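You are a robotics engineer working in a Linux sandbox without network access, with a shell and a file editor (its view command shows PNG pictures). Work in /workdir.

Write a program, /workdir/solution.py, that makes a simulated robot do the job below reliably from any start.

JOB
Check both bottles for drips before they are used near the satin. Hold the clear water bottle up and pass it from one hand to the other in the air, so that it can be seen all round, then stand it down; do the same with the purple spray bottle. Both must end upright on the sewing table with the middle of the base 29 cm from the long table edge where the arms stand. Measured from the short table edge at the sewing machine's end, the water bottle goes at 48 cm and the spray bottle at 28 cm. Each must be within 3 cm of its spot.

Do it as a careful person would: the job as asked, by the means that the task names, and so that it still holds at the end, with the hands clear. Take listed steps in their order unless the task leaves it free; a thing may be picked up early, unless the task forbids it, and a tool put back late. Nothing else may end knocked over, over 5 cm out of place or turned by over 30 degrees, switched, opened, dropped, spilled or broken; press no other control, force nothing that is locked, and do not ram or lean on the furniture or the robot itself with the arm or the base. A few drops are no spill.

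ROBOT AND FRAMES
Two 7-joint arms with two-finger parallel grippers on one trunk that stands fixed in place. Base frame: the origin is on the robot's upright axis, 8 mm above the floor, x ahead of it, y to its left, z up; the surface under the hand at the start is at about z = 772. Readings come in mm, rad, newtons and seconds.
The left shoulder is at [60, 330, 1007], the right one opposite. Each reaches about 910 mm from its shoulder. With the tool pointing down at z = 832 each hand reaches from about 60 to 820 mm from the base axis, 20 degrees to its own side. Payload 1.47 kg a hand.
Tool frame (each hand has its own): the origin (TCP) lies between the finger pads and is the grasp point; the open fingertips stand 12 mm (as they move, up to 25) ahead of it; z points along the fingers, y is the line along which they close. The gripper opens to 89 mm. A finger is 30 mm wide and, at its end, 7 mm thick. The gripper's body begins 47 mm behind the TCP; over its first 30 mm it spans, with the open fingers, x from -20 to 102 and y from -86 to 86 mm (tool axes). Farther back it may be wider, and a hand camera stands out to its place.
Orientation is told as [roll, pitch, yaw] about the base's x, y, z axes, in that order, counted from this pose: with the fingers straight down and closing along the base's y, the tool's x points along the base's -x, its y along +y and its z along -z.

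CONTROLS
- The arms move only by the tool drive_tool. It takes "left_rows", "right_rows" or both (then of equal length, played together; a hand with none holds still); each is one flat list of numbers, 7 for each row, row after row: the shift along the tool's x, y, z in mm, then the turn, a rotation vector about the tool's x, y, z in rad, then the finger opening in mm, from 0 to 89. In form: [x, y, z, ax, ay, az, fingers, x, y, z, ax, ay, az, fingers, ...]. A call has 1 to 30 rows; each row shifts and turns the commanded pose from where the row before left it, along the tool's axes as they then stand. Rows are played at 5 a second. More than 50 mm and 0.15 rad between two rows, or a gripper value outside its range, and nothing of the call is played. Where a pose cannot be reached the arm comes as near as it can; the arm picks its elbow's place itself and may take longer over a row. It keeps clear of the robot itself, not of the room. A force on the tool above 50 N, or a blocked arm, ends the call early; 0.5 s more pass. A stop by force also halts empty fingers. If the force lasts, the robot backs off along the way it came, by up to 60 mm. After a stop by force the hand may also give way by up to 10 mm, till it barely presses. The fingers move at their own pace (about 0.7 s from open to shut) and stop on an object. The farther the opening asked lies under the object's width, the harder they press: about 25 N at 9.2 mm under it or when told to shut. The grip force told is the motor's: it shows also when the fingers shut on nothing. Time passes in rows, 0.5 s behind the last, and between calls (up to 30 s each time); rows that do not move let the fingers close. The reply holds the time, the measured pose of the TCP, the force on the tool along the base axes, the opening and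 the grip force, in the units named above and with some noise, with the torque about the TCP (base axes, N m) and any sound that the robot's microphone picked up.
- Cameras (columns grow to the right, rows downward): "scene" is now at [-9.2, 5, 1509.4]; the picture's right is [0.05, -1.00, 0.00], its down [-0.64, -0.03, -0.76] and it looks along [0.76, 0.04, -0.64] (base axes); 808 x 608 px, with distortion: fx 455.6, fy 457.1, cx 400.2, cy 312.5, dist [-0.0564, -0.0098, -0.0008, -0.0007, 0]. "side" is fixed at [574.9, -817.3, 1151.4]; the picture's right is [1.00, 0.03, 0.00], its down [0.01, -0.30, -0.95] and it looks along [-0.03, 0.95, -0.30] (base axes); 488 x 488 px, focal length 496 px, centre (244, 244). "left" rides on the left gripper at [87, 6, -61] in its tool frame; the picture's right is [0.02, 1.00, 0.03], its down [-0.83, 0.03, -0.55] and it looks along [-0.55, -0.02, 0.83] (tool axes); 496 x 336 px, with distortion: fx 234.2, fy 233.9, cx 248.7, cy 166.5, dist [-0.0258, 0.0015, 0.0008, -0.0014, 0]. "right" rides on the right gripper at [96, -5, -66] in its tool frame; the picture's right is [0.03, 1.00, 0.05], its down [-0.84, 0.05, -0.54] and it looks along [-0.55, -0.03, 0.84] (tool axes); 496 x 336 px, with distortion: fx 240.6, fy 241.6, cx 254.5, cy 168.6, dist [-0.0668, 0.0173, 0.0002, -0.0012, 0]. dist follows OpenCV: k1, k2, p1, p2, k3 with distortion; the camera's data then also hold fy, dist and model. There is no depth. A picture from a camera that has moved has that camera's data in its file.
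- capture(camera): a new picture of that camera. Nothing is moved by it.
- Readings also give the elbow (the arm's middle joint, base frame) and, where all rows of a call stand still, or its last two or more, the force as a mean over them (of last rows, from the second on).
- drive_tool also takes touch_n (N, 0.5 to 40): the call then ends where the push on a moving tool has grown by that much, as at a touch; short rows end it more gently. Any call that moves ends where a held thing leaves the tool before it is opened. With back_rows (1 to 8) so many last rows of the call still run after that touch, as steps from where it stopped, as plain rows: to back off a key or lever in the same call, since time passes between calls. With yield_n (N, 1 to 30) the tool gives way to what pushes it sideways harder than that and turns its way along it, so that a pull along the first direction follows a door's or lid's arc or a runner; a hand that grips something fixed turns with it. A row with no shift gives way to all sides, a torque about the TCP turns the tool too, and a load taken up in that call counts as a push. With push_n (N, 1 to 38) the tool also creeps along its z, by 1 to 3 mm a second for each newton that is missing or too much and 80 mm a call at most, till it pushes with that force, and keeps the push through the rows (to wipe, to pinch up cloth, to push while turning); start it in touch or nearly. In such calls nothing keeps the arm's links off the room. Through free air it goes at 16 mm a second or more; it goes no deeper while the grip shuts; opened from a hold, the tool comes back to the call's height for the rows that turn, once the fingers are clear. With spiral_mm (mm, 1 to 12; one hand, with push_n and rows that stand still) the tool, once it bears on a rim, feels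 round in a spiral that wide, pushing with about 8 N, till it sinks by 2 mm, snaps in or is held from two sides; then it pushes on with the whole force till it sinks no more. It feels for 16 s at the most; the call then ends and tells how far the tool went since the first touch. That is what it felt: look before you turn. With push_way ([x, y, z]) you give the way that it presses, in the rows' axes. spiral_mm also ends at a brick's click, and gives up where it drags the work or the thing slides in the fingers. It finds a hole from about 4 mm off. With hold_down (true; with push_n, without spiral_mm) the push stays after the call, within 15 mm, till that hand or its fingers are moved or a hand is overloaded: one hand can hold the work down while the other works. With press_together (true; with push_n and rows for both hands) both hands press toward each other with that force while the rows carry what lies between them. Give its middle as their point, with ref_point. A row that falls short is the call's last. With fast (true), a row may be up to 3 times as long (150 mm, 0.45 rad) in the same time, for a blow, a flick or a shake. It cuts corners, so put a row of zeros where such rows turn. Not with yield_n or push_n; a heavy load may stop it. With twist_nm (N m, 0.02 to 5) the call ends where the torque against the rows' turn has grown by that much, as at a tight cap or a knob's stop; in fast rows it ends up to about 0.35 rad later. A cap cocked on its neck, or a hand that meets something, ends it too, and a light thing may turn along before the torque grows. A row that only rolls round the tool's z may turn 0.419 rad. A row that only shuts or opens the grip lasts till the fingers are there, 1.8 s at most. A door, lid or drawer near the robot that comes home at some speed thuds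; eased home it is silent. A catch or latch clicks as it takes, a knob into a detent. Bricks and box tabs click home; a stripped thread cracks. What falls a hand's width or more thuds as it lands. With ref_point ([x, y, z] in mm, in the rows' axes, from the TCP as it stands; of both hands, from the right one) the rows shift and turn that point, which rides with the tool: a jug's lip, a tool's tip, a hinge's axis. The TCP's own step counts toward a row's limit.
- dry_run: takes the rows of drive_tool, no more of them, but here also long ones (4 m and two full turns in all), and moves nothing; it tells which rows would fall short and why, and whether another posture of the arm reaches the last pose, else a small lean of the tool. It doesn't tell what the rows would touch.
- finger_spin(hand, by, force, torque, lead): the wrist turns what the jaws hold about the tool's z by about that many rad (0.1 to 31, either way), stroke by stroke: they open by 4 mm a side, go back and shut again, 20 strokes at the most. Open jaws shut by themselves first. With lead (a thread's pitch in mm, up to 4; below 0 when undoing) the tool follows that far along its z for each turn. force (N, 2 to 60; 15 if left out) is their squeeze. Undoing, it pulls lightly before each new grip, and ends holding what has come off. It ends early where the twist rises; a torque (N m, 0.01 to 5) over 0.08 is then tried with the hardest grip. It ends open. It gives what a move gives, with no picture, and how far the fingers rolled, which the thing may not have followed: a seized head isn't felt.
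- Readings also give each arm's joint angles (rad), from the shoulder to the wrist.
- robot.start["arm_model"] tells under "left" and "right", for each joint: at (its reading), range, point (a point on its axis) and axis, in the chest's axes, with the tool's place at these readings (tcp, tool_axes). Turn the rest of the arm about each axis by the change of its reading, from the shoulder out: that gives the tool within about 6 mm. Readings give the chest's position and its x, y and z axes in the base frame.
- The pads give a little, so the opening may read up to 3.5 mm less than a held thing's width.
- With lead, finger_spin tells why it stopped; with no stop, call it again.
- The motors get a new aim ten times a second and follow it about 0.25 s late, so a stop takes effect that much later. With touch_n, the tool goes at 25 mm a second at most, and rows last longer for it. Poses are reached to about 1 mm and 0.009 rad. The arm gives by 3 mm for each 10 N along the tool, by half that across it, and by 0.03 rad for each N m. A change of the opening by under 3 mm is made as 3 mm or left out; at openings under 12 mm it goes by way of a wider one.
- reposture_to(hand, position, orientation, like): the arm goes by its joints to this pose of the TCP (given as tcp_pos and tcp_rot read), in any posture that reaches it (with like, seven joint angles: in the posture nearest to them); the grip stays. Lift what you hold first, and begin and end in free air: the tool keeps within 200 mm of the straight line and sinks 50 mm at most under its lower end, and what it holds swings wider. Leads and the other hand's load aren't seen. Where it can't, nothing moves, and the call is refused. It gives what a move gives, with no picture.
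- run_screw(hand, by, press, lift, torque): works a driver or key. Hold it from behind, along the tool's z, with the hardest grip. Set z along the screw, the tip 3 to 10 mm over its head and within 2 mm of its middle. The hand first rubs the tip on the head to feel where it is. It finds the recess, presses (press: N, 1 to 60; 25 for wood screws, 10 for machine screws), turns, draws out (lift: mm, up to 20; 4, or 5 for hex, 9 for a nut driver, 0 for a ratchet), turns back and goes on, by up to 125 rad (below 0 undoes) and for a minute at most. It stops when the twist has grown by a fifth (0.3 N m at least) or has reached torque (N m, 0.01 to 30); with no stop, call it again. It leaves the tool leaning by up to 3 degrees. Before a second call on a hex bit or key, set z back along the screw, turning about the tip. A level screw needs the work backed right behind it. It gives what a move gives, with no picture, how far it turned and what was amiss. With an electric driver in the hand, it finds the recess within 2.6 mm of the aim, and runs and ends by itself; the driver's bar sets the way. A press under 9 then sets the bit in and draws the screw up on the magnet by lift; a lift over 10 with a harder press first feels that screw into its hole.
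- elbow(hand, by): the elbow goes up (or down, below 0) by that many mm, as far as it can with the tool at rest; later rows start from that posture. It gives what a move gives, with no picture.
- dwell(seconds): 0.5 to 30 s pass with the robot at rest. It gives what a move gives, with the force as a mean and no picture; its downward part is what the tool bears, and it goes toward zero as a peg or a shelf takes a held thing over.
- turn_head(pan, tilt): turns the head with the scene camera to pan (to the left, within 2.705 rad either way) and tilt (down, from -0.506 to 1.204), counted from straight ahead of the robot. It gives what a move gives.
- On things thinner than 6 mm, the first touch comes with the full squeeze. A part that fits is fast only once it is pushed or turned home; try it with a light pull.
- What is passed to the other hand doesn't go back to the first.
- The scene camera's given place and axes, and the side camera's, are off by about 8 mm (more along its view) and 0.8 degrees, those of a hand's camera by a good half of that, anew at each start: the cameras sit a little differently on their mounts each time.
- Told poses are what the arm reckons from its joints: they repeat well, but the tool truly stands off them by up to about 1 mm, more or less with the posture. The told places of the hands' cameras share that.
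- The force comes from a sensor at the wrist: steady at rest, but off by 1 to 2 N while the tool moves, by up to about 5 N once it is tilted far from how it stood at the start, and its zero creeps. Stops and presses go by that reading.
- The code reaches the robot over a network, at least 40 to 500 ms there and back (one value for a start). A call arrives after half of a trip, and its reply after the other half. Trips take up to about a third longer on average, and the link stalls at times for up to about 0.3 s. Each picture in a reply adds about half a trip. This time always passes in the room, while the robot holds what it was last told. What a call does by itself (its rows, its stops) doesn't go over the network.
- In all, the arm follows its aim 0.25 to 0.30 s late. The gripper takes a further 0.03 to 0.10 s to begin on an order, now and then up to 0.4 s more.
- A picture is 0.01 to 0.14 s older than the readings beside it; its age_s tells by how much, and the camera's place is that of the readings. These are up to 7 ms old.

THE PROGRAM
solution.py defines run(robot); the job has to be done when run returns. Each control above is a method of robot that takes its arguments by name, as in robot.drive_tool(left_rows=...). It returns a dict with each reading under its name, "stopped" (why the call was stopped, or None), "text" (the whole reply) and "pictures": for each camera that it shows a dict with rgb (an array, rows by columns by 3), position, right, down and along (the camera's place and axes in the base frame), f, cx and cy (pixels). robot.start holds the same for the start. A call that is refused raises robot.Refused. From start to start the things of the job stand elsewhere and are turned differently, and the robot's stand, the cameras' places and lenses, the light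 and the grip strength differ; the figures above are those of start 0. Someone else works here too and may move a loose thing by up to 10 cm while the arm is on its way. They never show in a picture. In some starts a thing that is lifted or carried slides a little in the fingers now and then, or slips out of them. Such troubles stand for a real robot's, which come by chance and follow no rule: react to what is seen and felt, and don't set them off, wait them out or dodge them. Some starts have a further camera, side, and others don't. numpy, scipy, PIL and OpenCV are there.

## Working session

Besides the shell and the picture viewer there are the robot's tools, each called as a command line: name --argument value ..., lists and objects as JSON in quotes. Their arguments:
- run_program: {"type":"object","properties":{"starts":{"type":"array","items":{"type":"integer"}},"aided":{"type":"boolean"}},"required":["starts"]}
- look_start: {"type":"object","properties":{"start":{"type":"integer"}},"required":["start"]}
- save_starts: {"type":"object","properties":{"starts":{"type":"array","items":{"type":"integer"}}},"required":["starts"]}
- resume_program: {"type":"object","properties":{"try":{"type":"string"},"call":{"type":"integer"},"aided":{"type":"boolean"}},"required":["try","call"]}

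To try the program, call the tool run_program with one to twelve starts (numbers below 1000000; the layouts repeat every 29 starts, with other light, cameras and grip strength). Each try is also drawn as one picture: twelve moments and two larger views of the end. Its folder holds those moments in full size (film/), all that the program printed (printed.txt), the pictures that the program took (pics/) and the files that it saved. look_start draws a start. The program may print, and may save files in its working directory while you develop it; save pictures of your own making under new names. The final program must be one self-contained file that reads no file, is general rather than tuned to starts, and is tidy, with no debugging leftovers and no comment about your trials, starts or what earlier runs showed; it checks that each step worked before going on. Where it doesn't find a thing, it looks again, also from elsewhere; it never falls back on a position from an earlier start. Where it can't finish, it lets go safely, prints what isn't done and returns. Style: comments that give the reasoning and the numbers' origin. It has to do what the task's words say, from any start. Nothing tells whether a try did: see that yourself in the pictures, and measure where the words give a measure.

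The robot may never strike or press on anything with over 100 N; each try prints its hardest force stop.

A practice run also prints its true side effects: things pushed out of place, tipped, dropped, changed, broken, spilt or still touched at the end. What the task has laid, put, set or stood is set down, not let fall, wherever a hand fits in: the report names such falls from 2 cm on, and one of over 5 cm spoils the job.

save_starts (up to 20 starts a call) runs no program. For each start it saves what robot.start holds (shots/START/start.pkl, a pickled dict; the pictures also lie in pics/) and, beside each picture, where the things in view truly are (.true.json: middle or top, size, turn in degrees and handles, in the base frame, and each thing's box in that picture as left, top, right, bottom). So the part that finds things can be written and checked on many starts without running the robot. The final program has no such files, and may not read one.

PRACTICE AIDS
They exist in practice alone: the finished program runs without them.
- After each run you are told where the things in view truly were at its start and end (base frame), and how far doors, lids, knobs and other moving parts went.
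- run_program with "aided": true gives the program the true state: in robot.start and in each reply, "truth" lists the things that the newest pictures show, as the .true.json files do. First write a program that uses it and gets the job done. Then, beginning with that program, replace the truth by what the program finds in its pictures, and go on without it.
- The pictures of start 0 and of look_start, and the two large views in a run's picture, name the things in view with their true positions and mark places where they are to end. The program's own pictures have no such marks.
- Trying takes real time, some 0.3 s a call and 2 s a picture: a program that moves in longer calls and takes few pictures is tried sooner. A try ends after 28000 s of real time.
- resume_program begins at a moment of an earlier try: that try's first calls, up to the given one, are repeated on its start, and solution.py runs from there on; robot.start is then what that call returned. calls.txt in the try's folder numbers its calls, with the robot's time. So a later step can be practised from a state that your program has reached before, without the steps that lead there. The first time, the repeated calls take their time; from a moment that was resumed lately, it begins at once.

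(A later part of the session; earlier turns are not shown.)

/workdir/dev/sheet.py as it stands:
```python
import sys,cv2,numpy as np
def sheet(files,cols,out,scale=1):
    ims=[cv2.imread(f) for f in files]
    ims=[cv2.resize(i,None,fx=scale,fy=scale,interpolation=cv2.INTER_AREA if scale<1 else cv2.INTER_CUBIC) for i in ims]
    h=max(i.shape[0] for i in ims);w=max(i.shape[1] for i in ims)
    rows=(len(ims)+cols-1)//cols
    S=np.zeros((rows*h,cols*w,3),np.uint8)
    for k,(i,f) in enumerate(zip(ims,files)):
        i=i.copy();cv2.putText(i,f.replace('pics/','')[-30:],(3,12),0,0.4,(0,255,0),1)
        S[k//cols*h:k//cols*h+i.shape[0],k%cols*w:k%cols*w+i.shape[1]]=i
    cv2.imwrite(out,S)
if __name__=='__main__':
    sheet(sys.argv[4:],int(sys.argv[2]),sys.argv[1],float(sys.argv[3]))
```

View /workdir/pics/s2.png

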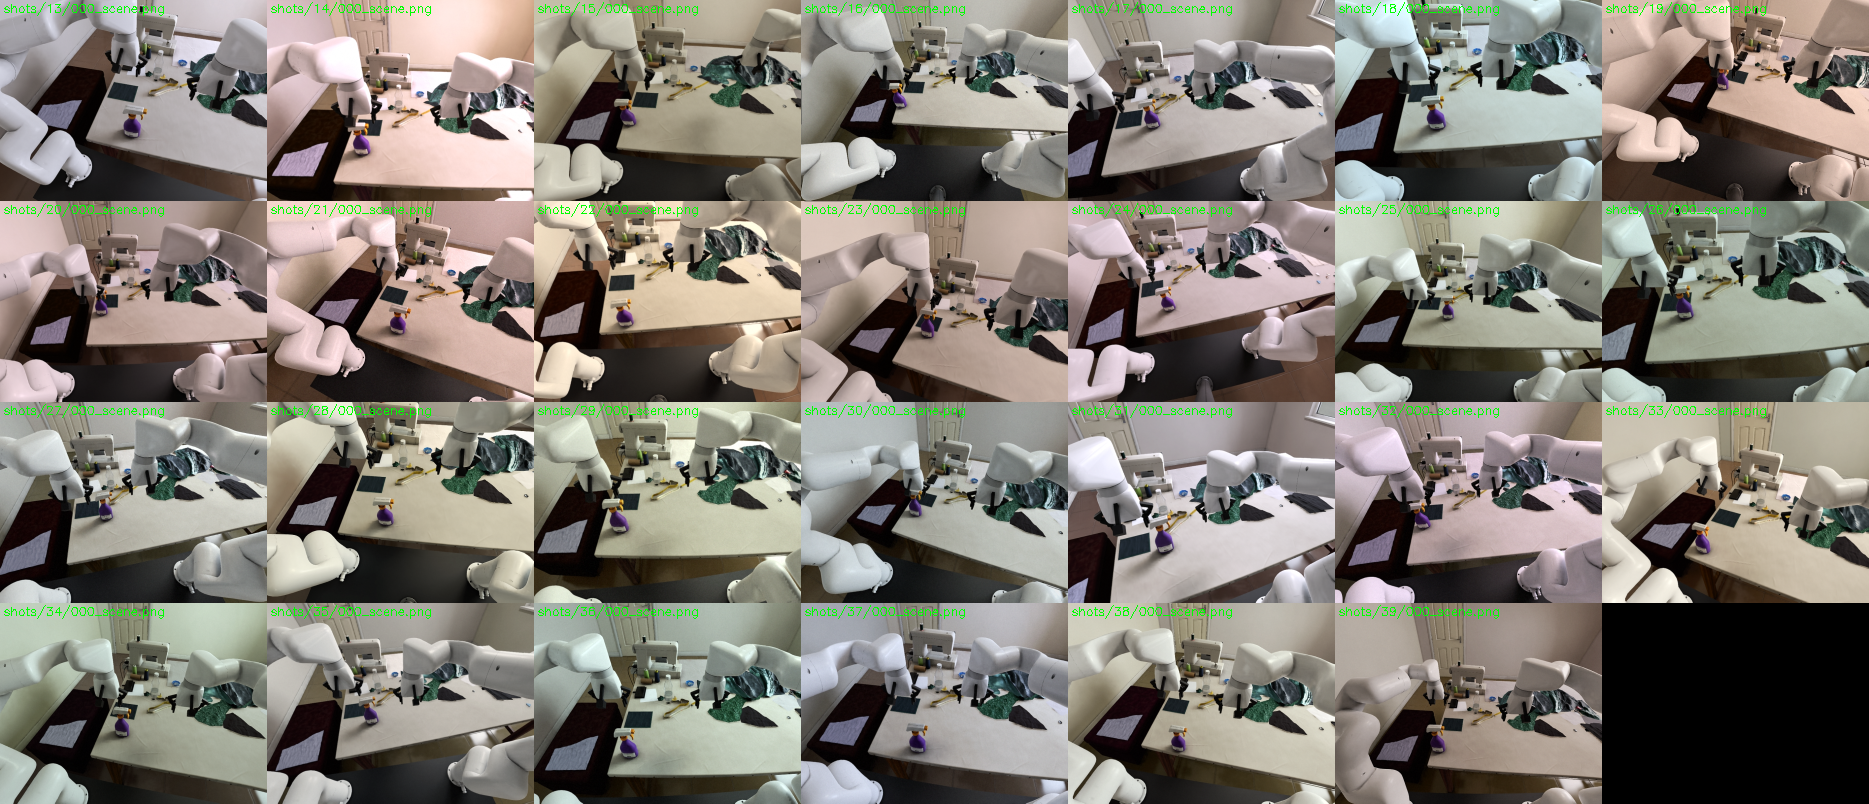

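View /workdir/pics/crops.png

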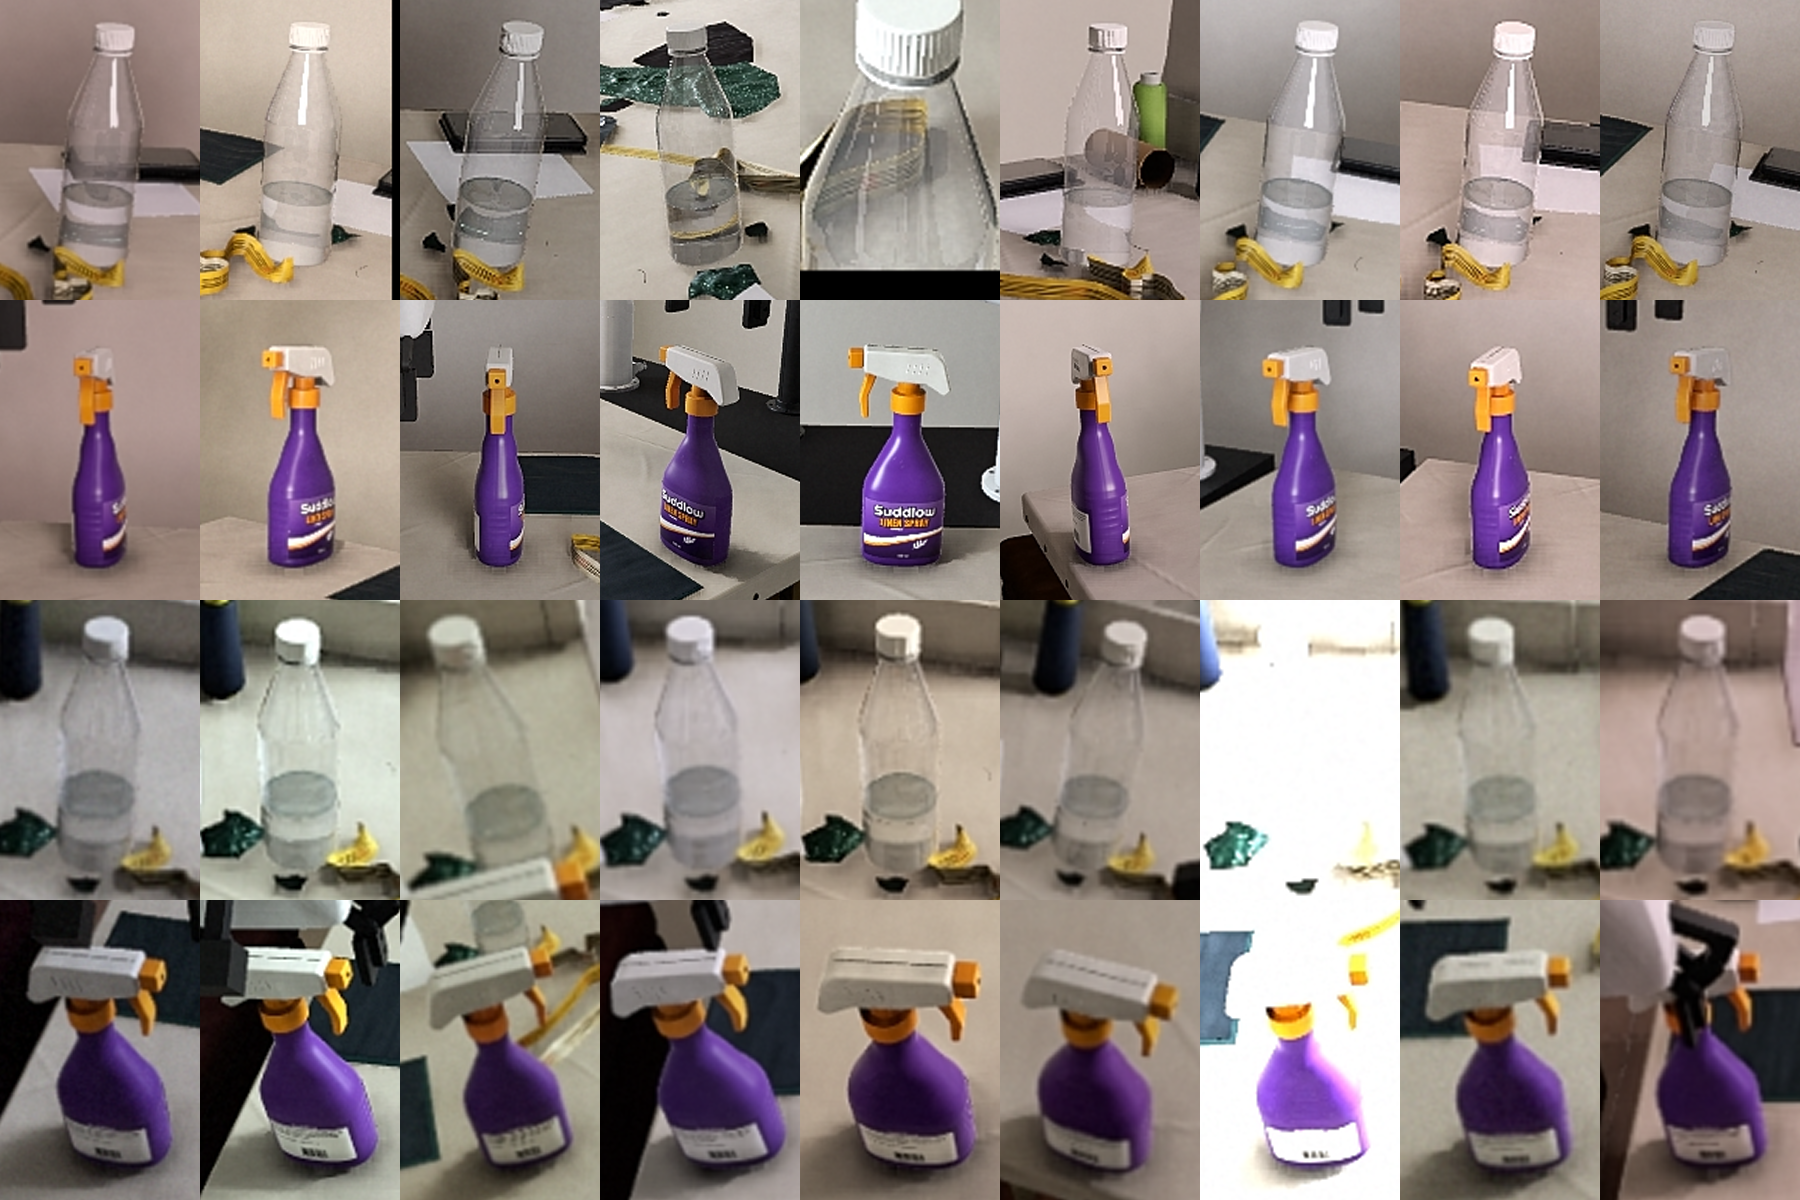

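```bash
cd /workdir && python3 dev/sheet.py pics/s3.png 8 0.46 $(for i in $(seq 0 19); do echo shots/$i/pics/000_left.png shots/$i/pics/000_right.png; done)
cat > dev/common.py <<'E'
import pickle,json,glob,numpy as np,os
def load(s):
    d=pickle.load(open(f'/workdir/shots/{s}/start.pkl','rb'))
    T={}
    for f in sorted(glob.glob(f'/workdir/shots/{s}/pics/*.true.json')):
        for t in json.load(open(f))['things']: T[t['name']]=t
    return d,T
def table(T):
    """corner, u (away from robot), v (along long edge to the right), z"""
    tb=T['table behind the tape measure']; w=np.array(T['water bottle']['centre'][:2]); t=np.array(tb['top'][:2])
    c=np.array(T['lower satin facing']['own_corners'])[:,:2] if 'lower satin facing' in T else None
    a0=np.arctan2(-18+75,830-574); a=np.arctan2(*(w-t)[::-1])
    th0=-np.arctan2(571-548,26+173)
    th=th0+a-a0
    def uv(th): return np.array([np.cos(th),np.sin(th)]),np.array([np.sin(th),-np.cos(th)])
    u0,v0=uv(th0); C0=np.array([571,26])-290*u0-280*v0
    r=np.array([574,-75])-C0
    u,v=uv(th)
    return t-(r@u0)*u-(r@v0)*v,u,v,tb['top'][2]
E
python3 - <<'E'
import sys;sys.path.insert(0,'dev')
from common import *
np.set_printoptions(precision=0,suppress=True)
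for s in range(40):
    d,T=load(s);C,u,v,z=table(T)
    f=lambda p:np.array([(np.array(p[:2])-C)@u,(np.array(p[:2])-C)@v])
    sat={c:round(float((p['rgb'].min(2)>250).mean()),2) for c,p in d['pictures'].items()}
    print(s,C,round(np.degrees(np.arctan2(u[1],u[0])),1),'W',f(T['water bottle']['centre']),'S',f(T['small spray bottle']['centre']),'sat',f(T['lower satin facing']['centre']),np.array(d['left_tcp_pos']),d['left_tcp_rot'],np.array(d['right_tcp_pos']),d['right_tcp_rot'],int(d['pictures']['scene']['f']),list(sat.values())[:3])
E
```

```text
0 [315. 337.] -6.6 W [552. 294.] S [155. 121.] sat [357. 102.] [ 434.  160. 1072.] [0.0, 0.0, 0.0] [ 429. -173. 1065.] [0.0, 0.0, 0.0] 455 [0.0, 0.0, 0.0]
1 [309. 378.] -7.0 W [551. 294.] S [190. 106.] sat [355. 102.] [ 415.  204. 1090.] [0.002, 0.002, 0.0] [ 366. -140. 1137.] [0.0, 0.0, 0.0] 468 [0.08, 0.01, 0.0]
2 [220. 311.] 0.7 W [552. 294.] S [277. 281.] sat [356. 102.] [ 369.  131. 1117.] [0.001, 0.0, 0.002] [ 436. -156. 1044.] [0.0, 0.0, 0.002] 375 [0.0, 0.0, 0.0]
3 [227. 320.] -3.6 W [552. 294.] S [243.  81.] sat [356. 102.] [ 452.  231. 1038.] [0.0, -0.002, -0.002] [ 440. -143. 1030.] [0.0, 0.0, 0.0] 438 [0.0, 0.0, 0.0]
4 [286. 464.] 1.5 W [551. 294.] S [70. 95.] sat [356. 102.] [ 496.  385. 1029.] [0.002, 0.0, 0.0] [ 390.  -40. 1056.] [0.0, 0.0, -0.002] 385 [0.01, 0.0, 0.0]
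5 [261. 324.] -1.2 W [553. 294.] S [170. 148.] sat [357. 102.] [ 413.  210. 1050.] [0.001, -0.004, -0.002] [ 352. -171. 1122.] [0.002, 0.0, 0.0] 350 [0.0, 0.0, 0.0]
6 [237. 372.] 3.3 W [552. 294.] S [224. 239.] sat [357. 102.] [ 357.  162. 1125.] [0.0, 0.0, 0.0] [ 433. -162. 1026.] [0.0, 0.0, 0.0] 393 [0.0, 0.0, 0.01]
7 [258. 304.] -2.5 W [552. 294.] S [110. 106.] sat [357. 101.] [ 434.  162. 1030.] [0.0, -0.002, 0.0] [ 413. -208. 1071.] [0.0, 0.0, 0.0] 469 [0.0, 0.0, 0.0]
8 [243. 409.] 0.3 W [552. 294.] S [ 67. 266.] sat [357. 102.] [ 372.  276. 1072.] [0.0, 0.0, 0.002] [ 448. -119. 1058.] [0.0, 0.0, 0.0] 459 [0.01, 0.0, 0.0]
9 [288. 376.] -3.6 W [552. 294.] S [ 38. 231.] sat [356. 102.] [ 403.  228. 1047.] [0.0, 0.0, 0.0] [ 381.  -90. 1078.] [0.0, 0.0, 0.0] 367 [0.0, 0.0, 0.0]
10 [299. 243.] -4.3 W [552. 294.] S [119.  56.] sat [357. 101.] [ 369.  132. 1136.] [0.0, 0.0, 0.0] [ 339. -195. 1119.] [-0.002, 0.002, -0.002] 350 [0.01, 0.0, 0.0]
11 [249. 356.] -4.6 W [552. 294.] S [187. 278.] sat [356. 101.] [ 419.  198. 1028.] [0.0, 0.0, 0.0] [ 356. -162. 1109.] [0.0, 0.002, -0.002] 425 [0.73, 0.0, 0.0]
12 [238. 349.] 2.9 W [551. 294.] S [174. 223.] sat [356. 102.] [ 412.  210. 1084.] [0.004, 0.0, -0.002] [ 382.  -88. 1126.] [0.002, 0.0, 0.0] 344 [0.0, 0.0, 0.0]
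13 [195. 358.] 5.0 W [552. 294.] S [ 90. 235.] sat [356. 102.] [ 416.  204. 1096.] [0.0, 0.0, 0.002] [ 374. -116. 1084.] [0.0, -0.002, 0.0] 454 [0.0, 0.0, 0.0]
14 [297. 295.] -5.9 W [552. 294.] S [174. 118.] sat [356. 101.] [ 375.  112. 1123.] [0.0, 0.0, 0.0] [ 396. -238. 1069.] [0.0, -0.002, 0.002] 429 [0.05, 0.0, 0.0]
15 [186. 330.] 2.1 W [552. 294.] S [163.  48.] sat [356. 102.] [ 344.  187. 1133.] [-0.002, 0.0, 0.002] [ 550. -330. 1096.] [0.0, -0.002, -0.002] 387 [0.0, 0.0, 0.0]Traceback (most recent call last):
  File "<stdin>", line 8, in <module>
KeyError: 'lower satin facing'
```

View /workdir/pics/s3.png

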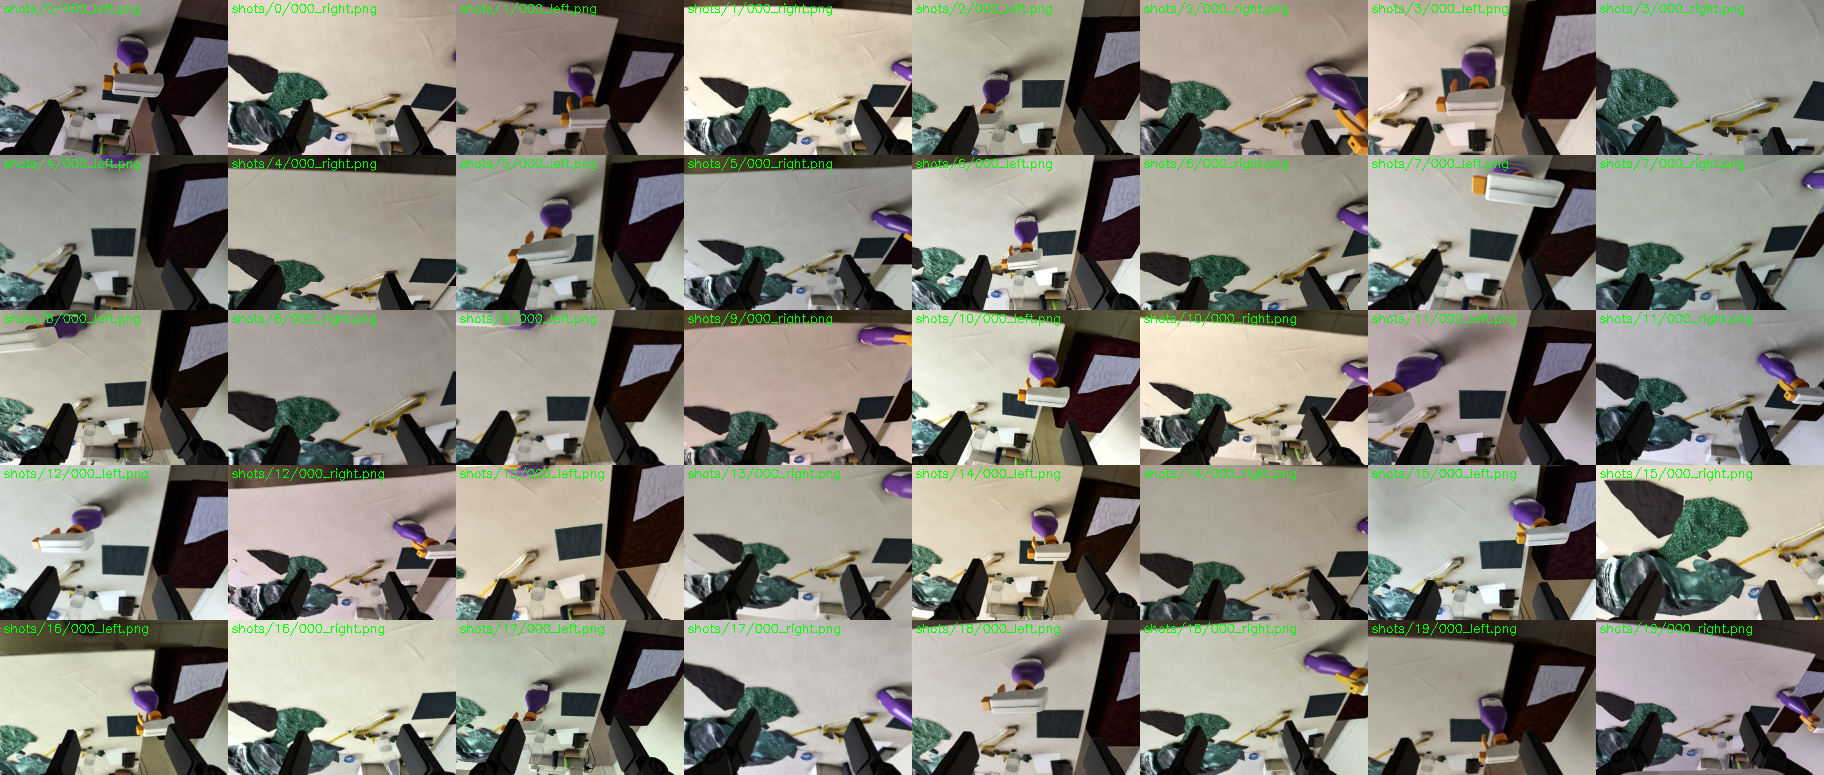

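```bash
cd /workdir && cat > dev/lib0.py <<'E'
import numpy as np, cv2, pickle
from scipy.spatial.transform import Rotation as Rot
R0=np.diag([-1.,1.,-1.])
def pose(p,R):
    T=np.eye(4);T[:3,:3]=R;T[:3,3]=p;return T
def aim(az,pitch,roll=0):
    az,pitch,roll=np.radians([az,pitch,roll])
    z=np.array([np.cos(az)*np.cos(pitch),np.sin(az)*np.cos(pitch),-np.sin(pitch)])
    x=np.array([np.cos(az)*np.sin(pitch),np.sin(az)*np.sin(pitch),np.cos(pitch)])
    return np.c_[x,np.cross(z,x),z]@Rot.from_rotvec([0,0,roll]).as_matrix()
class B:
    def __init__(s,robot): s.r=robot;s.last=robot.start;s.gap={'left':89,'right':89};s.log=[]
    def T(s,h): return pose(s.last[h+'_tcp_pos'],Rot.from_euler('xyz',s.last[h+'_tcp_rot']).as_matrix()@R0)
    def call(s,name,**k):
        try: r=getattr(s.r,name)(**k)
        except s.r.Refused as e:
            print('REFUSED',name,e);return None
        s.log.append((name,k,r))
        if 'left_tcp_pos' in r: s.last=r
        if r.get('stopped'): print('STOPPED',name,r['stopped'])
        return r
    def rows(s,h,T,step=40,turn=0.14):
        A=s.T(h);d=T[:3,3]-A[:3,3];w=Rot.from_matrix(A[:3,:3].T@T[:3,:3]).as_rotvec()
        n=int(max(1,np.ceil(np.linalg.norm(d)/step),np.ceil(np.linalg.norm(w)/turn)))
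        return [[*((A[:3,:3]@Rot.from_rotvec(w*i/n).as_matrix()).T@d/n),*(w/n),s.gap[h]] for i in range(n)]
    def move(s,h,p,R,chunk=30,step=40,**k):
        rows=s.rows(h,pose(p,R),step)
        for i in range(0,len(rows),chunk):
            r=s.call('drive_tool',**{h+'_rows':[float(v) for v in np.ravel(rows[i:i+chunk])]},**k)
            if r is None or r['stopped']: break
        print(h,'t',s.last['time'],s.last[h+'_tcp_pos'],s.last[h+'_joint angles'],s.last[h+'_force'])
        return r
    def repost(s,h,p,R,like=None):
        k={} if like is None else {'like':[float(v) for v in like]}
        r=s.call('reposture_to',hand=h,position=[float(v) for v in p],orientation=[float(v) for v in Rot.from_matrix(R@R0.T).as_euler('xyz')],**k)
        print(h,'repost t',s.last['time'],s.last[h+'_tcp_pos'],s.last[h+'_joint angles'],s.last[h+'_force'])
        return r
    def grip(s,h,g):
        s.gap[h]=g;return s.call('drive_tool',**{h+'_rows':[0,0,0,0,0,0,g]*3})
    def save(s): pickle.dump((s.r.start,s.log),open('log.pkl','wb'))
E
cat dev/lib0.py > solution.py; cat >> solution.py <<'E'
def run(robot):
    b=B(robot)
    r=b.call('turn_head',pan=0,tilt=0.8);print(r['text'],list(r),list(r['pictures']))
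    r=b.move('left',[430,250,1200],R0);print(r['text'],list(r),list(r['pictures']))
    b.move('right',[430,-250,1200],R0)
    r=b.call('capture',camera='scene');print(r['text'],list(r),list(r['pictures']))
    b.move('left',[430,250,1200],aim(-90,90),chunk=3)
    b.move('right',[430,-250,1200],aim(90,90),chunk=3)
    r=b.call('dry_run',left_rows=[float(v) for v in np.ravel(b.rows('left',pose([450,80,1150],aim(-90,0))))]);print(r)
    r=b.call('dry_run',left_rows=[0,900,0,0,0,0,89]);print(r)
    b.move('left',[450,80,1150],aim(-90,0),chunk=3)
    b.move('right',[450,-80,1150],aim(90,0),chunk=3)
    for c in ('scene','left','right','side'): b.call('capture',camera=c)
    r=b.repost('right',[480,-150,1100],aim(0,0))
    if r: print(r['text'])
    for c in ('scene','left','right','side'): b.call('capture',camera=c)
    b.move('right',[650,-300,1000],aim(0,0),chunk=3)
    for c in ('scene','right','side'): b.call('capture',camera=c)
    b.move('right',[650,-300,1000],aim(0,0,90),chunk=30)
    for c in ('side',): b.call('capture',camera=c)
    b.grip('right',30)
    for c in ('side','right'): b.call('capture',camera=c)
    b.save()
E
```

```text
(no output)
```

run_program --starts '[0]' --aided true

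```text
start 0: the program ran to its end; ended at 56 s after 42 calls; force stops 0; side effects: none; picture: runs/003_start0/film.png
truly, at the start (base frame, mm): water bottle middle [830.0, -18.0, 873.0], turned 83.0 degrees; table behind the tape measure top [574.0, -75.0, 772.0], turned 83.0 degrees; small spray bottle middle [455.0, 199.0, 889.0], turned 83.0 degrees; small spray bottle trigger middle [451.0, 167.0, 959.0], turned to -0.0 degrees (shut 0.0, open 20.0); upper satin facing middle [658.0, 197.0, 773.0], its own corners [[712.0, 109.0, 773.0], [730.0, 270.0, 773.0], [604.0, 285.0, 773.0], [585.0, 124.0, 773.0]], 100% lying open; lower satin facing middle [658.0, 195.0, 772.0], its own corners [[717.0, 103.0, 772.0], [736.0, 272.0, 772.0], [598.0, 288.0, 772.0], [579.0, 119.0, 772.0]], 100% lying open; lid middle [830.0, -18.0, 970.0], turned 83.0 degrees; tape measure middle [762.0, -143.0, 777.0], its own corners [[927.0, -415.0, 775.0], [844.0, -65.0, 772.0], [842.0, -64.0, 791.0], [914.0, -429.0, 773.0]], 79% lying open
truly, at the end (base frame, mm): water bottle middle [830.0, -18.0, 873.0], turned 83.0 degrees; table behind the tape measure top [574.0, -75.0, 772.0], turned 83.0 degrees; small spray bottle middle [455.0, 199.0, 889.0], turned 83.0 degrees; small spray bottle trigger middle [451.0, 167.0, 959.0], turned to -0.0 degrees (shut 0.0, open 20.0); glitter edged snippet middle [768.0, -426.0, 772.0], its own corners [[768.0, -456.0, 772.0], [795.0, -419.0, 772.0], [743.0, -415.0, 772.0], [750.0, -447.0, 772.0]], 100% lying open; tape measure middle [762.0, -143.0, 777.0], its own corners [[927.0, -415.0, 775.0], [844.0, -65.0, 772.0], [842.0, -64.0, 791.0], [914.0, -429.0, 773.0]], 79% lying open; glitter sleeve piece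 middle [711.0, -500.0, 773.0], its own corners [[816.0, -778.0, 775.0], [825.0, -555.0, 773.0], [592.0, -309.0, 773.0], [562.0, -461.0, 774.0]], 100% lying open; lid middle [830.0, -18.0, 970.0], turned 83.0 degrees; black crepe offcut middle [579.0, -573.0, 772.0], its own corners [[686.0, -579.0, 772.0], [666.0, -515.0, 772.0], [550.0, -464.0, 772.0], [484.0, -693.0, 772.0]], 100% lying open; dark trimming middle [785.0, -13.0, 772.0], its own corners [[791.0, -25.0, 772.0], [788.0, 3.0, 772.0], [776.0, -7.0, 772.0], [774.0, -19.0, 772.0]], 100% lying open; pin dish middle [992.0, -213.0, 782.0], turned 91.0 degrees; lower satin facing middle [658.0, 195.0, 772.0], its own corners [[717.0, 103.0, 772.0], [736.0, 272.0, 772.0], [598.0, 288.0, 772.0], [579.0, 119.0, 772.0]], 100% lying open; upper satin facing middle [658.0, 197.0, 773.0], its own corners [[712.0, 109.0, 773.0], [730.0, 270.0, 773.0], [604.0, 285.0, 773.0], [585.0, 124.0, 773.0]], 100% lying open; glitter trimming middle [842.0, 37.0, 773.0], its own corners [[849.0, 9.0, 772.0], [874.0, 46.0, 772.0], [819.0, 61.0, 772.0], [814.0, 32.0, 772.0]], 100% lying open
truly, parts that move: small spray bottle trigger turns from 0 (shut) to 20 (open) degrees: -0 at the start, -0 to -0 on the way, -0 at the end
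 'yaw': 83.0, 'tilt': 0, 'foot_top_z': [772.0, 1006.0]}, {'name': 'small spray bottle trigger', 'centre': [451.0, 167.0, 959.0], 'handles': [[451.0, 160.0, 954.0]], 'moves': 'turns', 'axis': [0.99, -0.12, 0.0], 'pivot': [452.0, 171.0, 983.0], 'now': -0.0, 'shut_open': [0.0, 20.0]}], 'pictures': {}}
{'stopped': None, 'text': 'every row is in reach', 'every row is in reach': '', 'truth': [{'name': 'water bottle', 'centre': [830.0, -18.0, 873.0], 'size': [62.0, 62.0, 203.0], 'yaw': 83.0, 'tilt': 0, 'foot_top_z': [772.0, 975.0]}, {'name': 'table behind the tape measure', 'top': [574.0, -75.0, 772.0], 'size': [360.0, 100.0], 'yaw': 83.0}, {'name': 'small spray bottle', 'centre': [455.0, 199.0, 889.0], 'size': [103.0, 54.0, 234.0], 'yaw': 83.0, 'tilt': 0, 'foot_top_z': [772.0, 1006.0]}, {'name': 'small spray bottle trigger', 'centre': [451.0, 167.0, 959.0], 'handles': [[451.0, 160.0, 954.0]], 'moves': 'turns', 'axis': [0.99, -0.12, 0.0], 'pivot': [452.0, 171.0, 983.0], 'now': -0.0, 'shut_open': [0.0, 20.0]}], 'pictures': {}}
left t 25.4 [449.7, 80.7, 1150.5] [0.892, -0.297, -0.787, 2.327, 1.457, 1.358, -2.115] [0.5, -0.5, 0.0]
right t 31.8 [450.6, -80.7, 1150.6] [1.326, -0.553, -1.091, 2.342, 1.292, 1.073, -2.072] [-1.0, 0.8, -0.8]
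right repost t 40.6 [479.8, -149.7, 1099.8] [-0.164, -0.719, 0.689, 2.649, -2.26, 0.464, 2.777] [-1.2, 0.2, 0.1]
time: 40.6
left_tcp_pos: [449.6, 80.1, 1150.5]
left_tcp_rot: [-0.054, 1.571, 1.511]
left_force: [0.5, -0.1, -0.2]
left_ft_torque: [-0.03, 0.01, -0.07]
left_finger_gap: 89.0
left_grasp_force: 0.1
left_joint angles: [0.892, -0.297, -0.785, 2.327, 1.457, 1.356, -2.115]
left_elbow: [57.0, 392.2, 1298.1]
right_tcp_pos: [479.8, -149.7, 1099.8]
right_tcp_rot: [0.595, 1.567, -2.547]
right_force: [-1.2, 0.2, 0.1]
right_ft_torque: [0.0, 0.0, -0.04]
right_finger_gap: 89.0
right_grasp_force: 0.0
right_joint angles: [-0.164, -0.719, 0.689, 2.649, -2.26, 0.464, 2.777]
right_elbow: [-95.0, -271.0, 1254.0]
chest position: [-0.2, 0.0, 1007.1]
chest axes: [[1.0, 0.0, 0.0], [0.0, 1.0, 0.0], [0.0, 0.0, 1.0]]
head pan, tilt: [0.0, 0.801]
right t 47.3 [650.7, -299.9, 1001.1] [-0.23, 0.065, 0.304, 2.407, -3.049, 0.906, 3.07] [-0.7, 0.5, 0.8]
right t 51.9 [649.9, -298.0, 1001.7] [-1.419, 0.819, 1.52, 2.424, -3.058, 0.969, 3.061] [-0.6, 0.2, 0.3]
```

```bash
cd /workdir && ls runs/003_start0 runs/003_start0/pics runs/003_start0/film | tr '\n' ' '; grep -E "^(left|right) (t|repost)|REFUSED|STOPPED" runs/003_start0/printed.txt; python3 - <<'E'
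import pickle
st,log=pickle.load(open('/workdir/runs/003_start0/log.pkl','rb'))
for n,k,r in log:
    h='left' if 'left_rows' in k else 'right'
    print(n,len(k.get(h+'_rows',[]))//7,r.get('time'),h,r.get(h+'_joint angles'),r.get(h+'_elbow'),list(r['pictures']),r['text'][:400] if n in('dry_run',) else '')
print([ (n,list(r)) for n,k,r in log if n=='capture'][0]); print([r['text'] for n,k,r in log if n=='capture'][0][-300:])
print(log[-5][2]['text'][-300:])
E
```

```text
runs/003_start0: calls.txt film film.png log.pkl pics printed.txt solution.py  runs/003_start0/film: 00_0s.png 01_5s.png 02_12s.png 03_18s.png 04_24s.png 05_30s.png 06_41s.png 07_41s.png 08_46s.png 09_48s.png 10_55s.png 11_56s.png  runs/003_start0/pics: 000_left.json 000_left.png 000_right.json 000_right.png 000_scene.json 000_scene.png 000_side.json 000_side.png 004_scene.json 004_scene.png 027_scene.json 027_scene.png 028_left.json 028_left.png 029_right.json 029_right.png 030_side.json 030_side.png 033_scene.json 033_scene.png 034_left.json 034_left.png 035_right.json 035_right.png 036_side.json 036_side.png 041_scene.json 041_scene.png 042_right.json 042_right.png 043_side.json 043_side.png 045_side.json 045_side.png 048_side.json 048_side.png 049_right.json 049_right.png left t 3.0 [429.8, 249.6, 1200.3] [0.822, -0.279, -0.473, 1.611, -0.127, 1.777, -2.803] [0.4, -0.3, -0.3]
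right t 4.8 [429.6, -249.6, 1199.8] [1.096, -0.332, -0.661, 1.611, -0.204, 1.791, -2.726] [0.2, 0.5, -0.5]
left t 11.9 [430.3, 249.6, 1200.0] [0.588, -0.25, -0.295, 1.611, -0.075, 1.772, -1.281] [0.1, 0.1, -0.1]
right t 18.0 [430.0, -249.5, 1199.6] [0.846, -0.279, -0.49, 1.613, -0.134, 1.777, -1.225] [0.2, 0.2, -0.1]
left t 25.4 [449.7, 80.7, 1150.5] [0.892, -0.297, -0.787, 2.327, 1.457, 1.358, -2.115] [0.5, -0.5, 0.0]
right t 31.8 [450.6, -80.7, 1150.6] [1.326, -0.553, -1.091, 2.342, 1.292, 1.073, -2.072] [-1.0, 0.8, -0.8]
right repost t 40.6 [479.8, -149.7, 1099.8] [-0.164, -0.719, 0.689, 2.649, -2.26, 0.464, 2.777] [-1.2, 0.2, 0.1]
right t 47.3 [650.7, -299.9, 1001.1] [-0.23, 0.065, 0.304, 2.407, -3.049, 0.906, 3.07] [-0.7, 0.5, 0.8]
right t 51.9 [649.9, -298.0, 1001.7] [-1.419, 0.819, 1.52, 2.424, -3.058, 0.969, 3.061] [-0.6, 0.2, 0.3]
turn_head 0 1.3 right [1.145, -0.337, -0.627, 2.03, -0.199, 1.393, -2.559] [65.2, -393.9, 1298.0] [] 
drive_tool 4 3.0 left [0.822, -0.279, -0.473, 1.611, -0.127, 1.777, -2.803] [53.1, 372.1, 1302.0] [] 
drive_tool 4 4.8 right [1.096, -0.332, -0.661, 1.611, -0.204, 1.791, -2.726] [62.9, -394.8, 1298.1] [] 
capture 0 None right None None ['scene'] 
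drive_tool 3 7.1 left [0.759, -0.269, -0.426, 1.611, -0.112, 1.775, -2.421] [52.0, 366.9, 1301.9] [] 
drive_tool 3 8.7 left [0.7, -0.262, -0.38, 1.611, -0.099, 1.772, -2.042] [51.1, 362.9, 1302.9] [] 
drive_tool 3 10.3 left [0.642, -0.257, -0.337, 1.611, -0.087, 1.772, -1.665] [49.2, 359.9, 1303.0] [] 
drive_tool 3 11.9 left [0.588, -0.25, -0.295, 1.611, -0.075, 1.772, -1.281] [48.9, 356.1, 1302.9] [] 
drive_tool 3 13.4 right [1.014, -0.311, -0.607, 1.611, -0.18, 1.785, -2.358] [60.0, -387.0, 1298.9] [] 
drive_tool 3 15.0 right [0.935, -0.297, -0.555, 1.611, -0.159, 1.782, -1.986] [57.0, -380.9, 1300.0] [] 
drive_tool 3 16.5 right [0.864, -0.283, -0.503, 1.611, -0.138, 1.778, -1.611] [54.9, -374.9, 1301.1] [] 
drive_tool 3 18.0 right [0.846, -0.279, -0.49, 1.613, -0.134, 1.777, -1.225] [54.1, -374.0, 1301.1] [] 
dry_run 12 None left None None [] every row is in reach
dry_run 1 None left None None [] every row is in reach
drive_tool 3 20.6 left [0.632, -0.326, -0.428, 1.768, 0.246, 1.587, -1.34] [33.9, 376.1, 1299.9] [] 
drive_tool 3 22.4 left [0.665, -0.393, -0.525, 1.991, 0.592, 1.388, -1.487] [20.9, 394.1, 1294.9] [] 
drive_tool 3 23.9 left [0.756, -0.407, -0.637, 2.196, 0.995, 1.258, -1.754] [25.0, 406.2, 1293.1] [] 
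drive_tool 3 25.4 left [0.892, -0.297, -0.787, 2.327, 1.457, 1.358, -2.115] [57.9, 392.0, 1298.1] [] 
drive_tool 3 27.0 right [0.852, -0.37, -0.586, 1.775, 0.175, 1.567, -1.272] [38.9, -398.0, 1296.1] [] 
drive_tool 3 28.7 right [0.922, -0.476, -0.698, 2.007, 0.471, 1.314, -1.393] [27.0, -429.2, 1285.9] [] 
drive_tool 3 30.2 right [1.058, -0.534, -0.843, 2.208, 0.841, 1.122, -1.658] [35.9, -452.8, 1276.9] [] 
drive_tool 3 31.8 right [1.326, -0.553, -1.091, 2.342, 1.292, 1.073, -2.072] [73.0, -471.1, 1269.1] [] 
capture 0 None right None None ['scene'] 
capture 0 None right None None ['left'] 
capture 0 None right None None ['right'] 
capture 0 None right None None ['side'] 
reposture_to 0 40.6 right [-0.164, -0.719, 0.689, 2.649, -2.26, 0.464, 2.777] [-95.0, -271.0, 1254.0] [] 
capture 0 None right None None ['scene'] 
capture 0 None right None None ['left'] 
capture 0 None right None None ['right'] 
capture 0 None right None None ['side'] 
drive_tool 3 44.4 right [-0.112, -0.353, 0.452, 2.615, -2.665, 0.735, 2.932] [5.8, -301.0, 1298.0] [] 
drive_tool 3 46.1 right [-0.202, -0.037, 0.335, 2.477, -2.965, 0.88, 3.039] [102.0, -321.0, 1301.9] [] 
drive_tool 1 47.3 right [-0.23, 0.065, 0.304, 2.407, -3.049, 0.906, 3.07] [131.1, -330.0, 1295.9] [] 
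capture 0 None right None None ['scene'] 
capture 0 None right None None ['right'] 
capture 0 None right None None ['side'] 
drive_tool 12 51.9 right [-1.419, 0.819, 1.52, 2.424, -3.058, 0.969, 3.061] [144.0, -535.0, 1205.0] [] 
capture 0 None right None None ['side'] 
drive_tool 3 54.8 right [-1.419, 0.817, 1.52, 2.424, -3.06, 0.969, 3.061] [144.0, -535.1, 1206.0] [] 
capture 0 None right None None ['side'] 
capture 0 None right None None ['right'] 
('capture', ['stopped', 'text', 'taken', 'truth', 'pictures'])
taken
 as the arm can: row 7 (row 7: joint 5, 7 at its end (1 is at the shoulder); short by 3.0 mm and 0.14 rad)
right joints allow a turn about the tool's z of: [0.175, -6.283]
chest position: [-0.2, 0.0, 1007.1]
chest axes: [[1.0, 0.0, 0.0], [0.0, 1.0, 0.0], [0.0, 0.0, 1.0]]
head pan, tilt: [0.0, 0.801]
```

View /workdir/runs/003_start0/film.png

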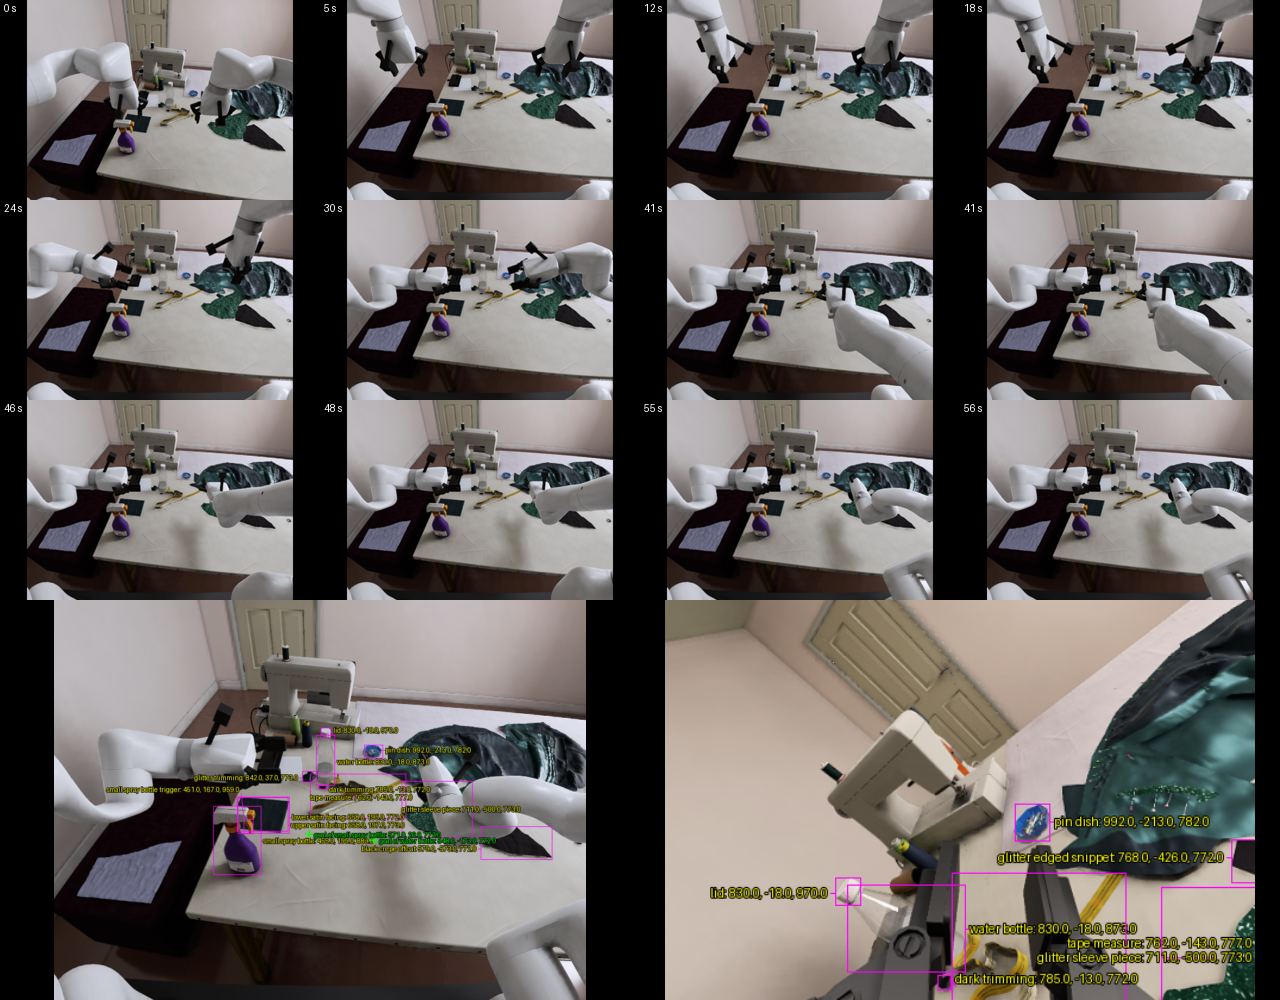

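```bash
cd /workdir && P=runs/003_start0/pics; python3 dev/sheet.py pics/a.png 3 1.2 $P/043_side.png $P/036_side.png $P/030_side.png $P/028_left.png $P/034_left.png $P/035_right.png; python3 -c "
import cv2
i=cv2.imread('$P/027_scene.png')[130:400];cv2.imwrite('pics/b.png',cv2.resize(i,None,fx=2,fy=2,interpolation=cv2.INTER_CUBIC))"; python3 - <<'E'
import pickle
st,log=pickle.load(open('/workdir/runs/003_start0/log.pkl','rb'))
print(log[-5][2]['text'])
print([k for k in log[-5][2]])
E
```

```text
time: 51.9
left_tcp_pos: [449.5, 80.1, 1150.6]
left_tcp_rot: [-0.157, 1.571, 1.407]
left_force: [0.4, -0.1, 0.0]
left_ft_torque: [0.01, 0.01, -0.06]
left_finger_gap: 89.0
left_grasp_force: 0.1
left_joint angles: [0.892, -0.297, -0.785, 2.327, 1.457, 1.356, -2.115]
left_elbow: [57.0, 391.9, 1298.1]
right_tcp_pos: [649.9, -298.0, 1001.7]
right_tcp_rot: [-1.557, 0.785, 1.567]
right_force: [-0.6, 0.2, 0.3]
right_ft_torque: [0.0, 0.03, -0.03]
right_finger_gap: 89.0
right_grasp_force: 0.1
right_joint angles: [-1.419, 0.819, 1.52, 2.424, -3.058, 0.969, 3.061]
right_elbow: [144.0, -535.0, 1205.0]
right hand out of reach, approached as far as the arm can: row 7 (row 7: joint 5, 7 at its end (1 is at the shoulder); short by 3.0 mm and 0.14 rad)
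right joints allow a turn about the tool's z of: [0.175, -6.283]
chest position: [-0.2, 0.0, 1007.1]
chest axes: [[1.0, 0.0, 0.0], [0.0, 1.0, 0.0], [0.0, 0.0, 1.0]]
head pan, tilt: [0.0, 0.801]
['stopped', 'text', 'time', 'left_tcp_pos', 'left_tcp_rot', 'left_force', 'left_ft_torque', 'left_finger_gap', 'left_grasp_force', 'left_joint angles', 'left_elbow', 'right_tcp_pos', 'right_tcp_rot', 'right_force', 'right_ft_torque', 'right_finger_gap', 'right_grasp_force', 'right_joint angles', 'right_elbow', 'right hand out of reach, approached as far as the arm can', "right joints allow a turn about the tool's z of", 'chest position', 'chest axes', 'head pan, tilt', 'truth', 'pictures']
```

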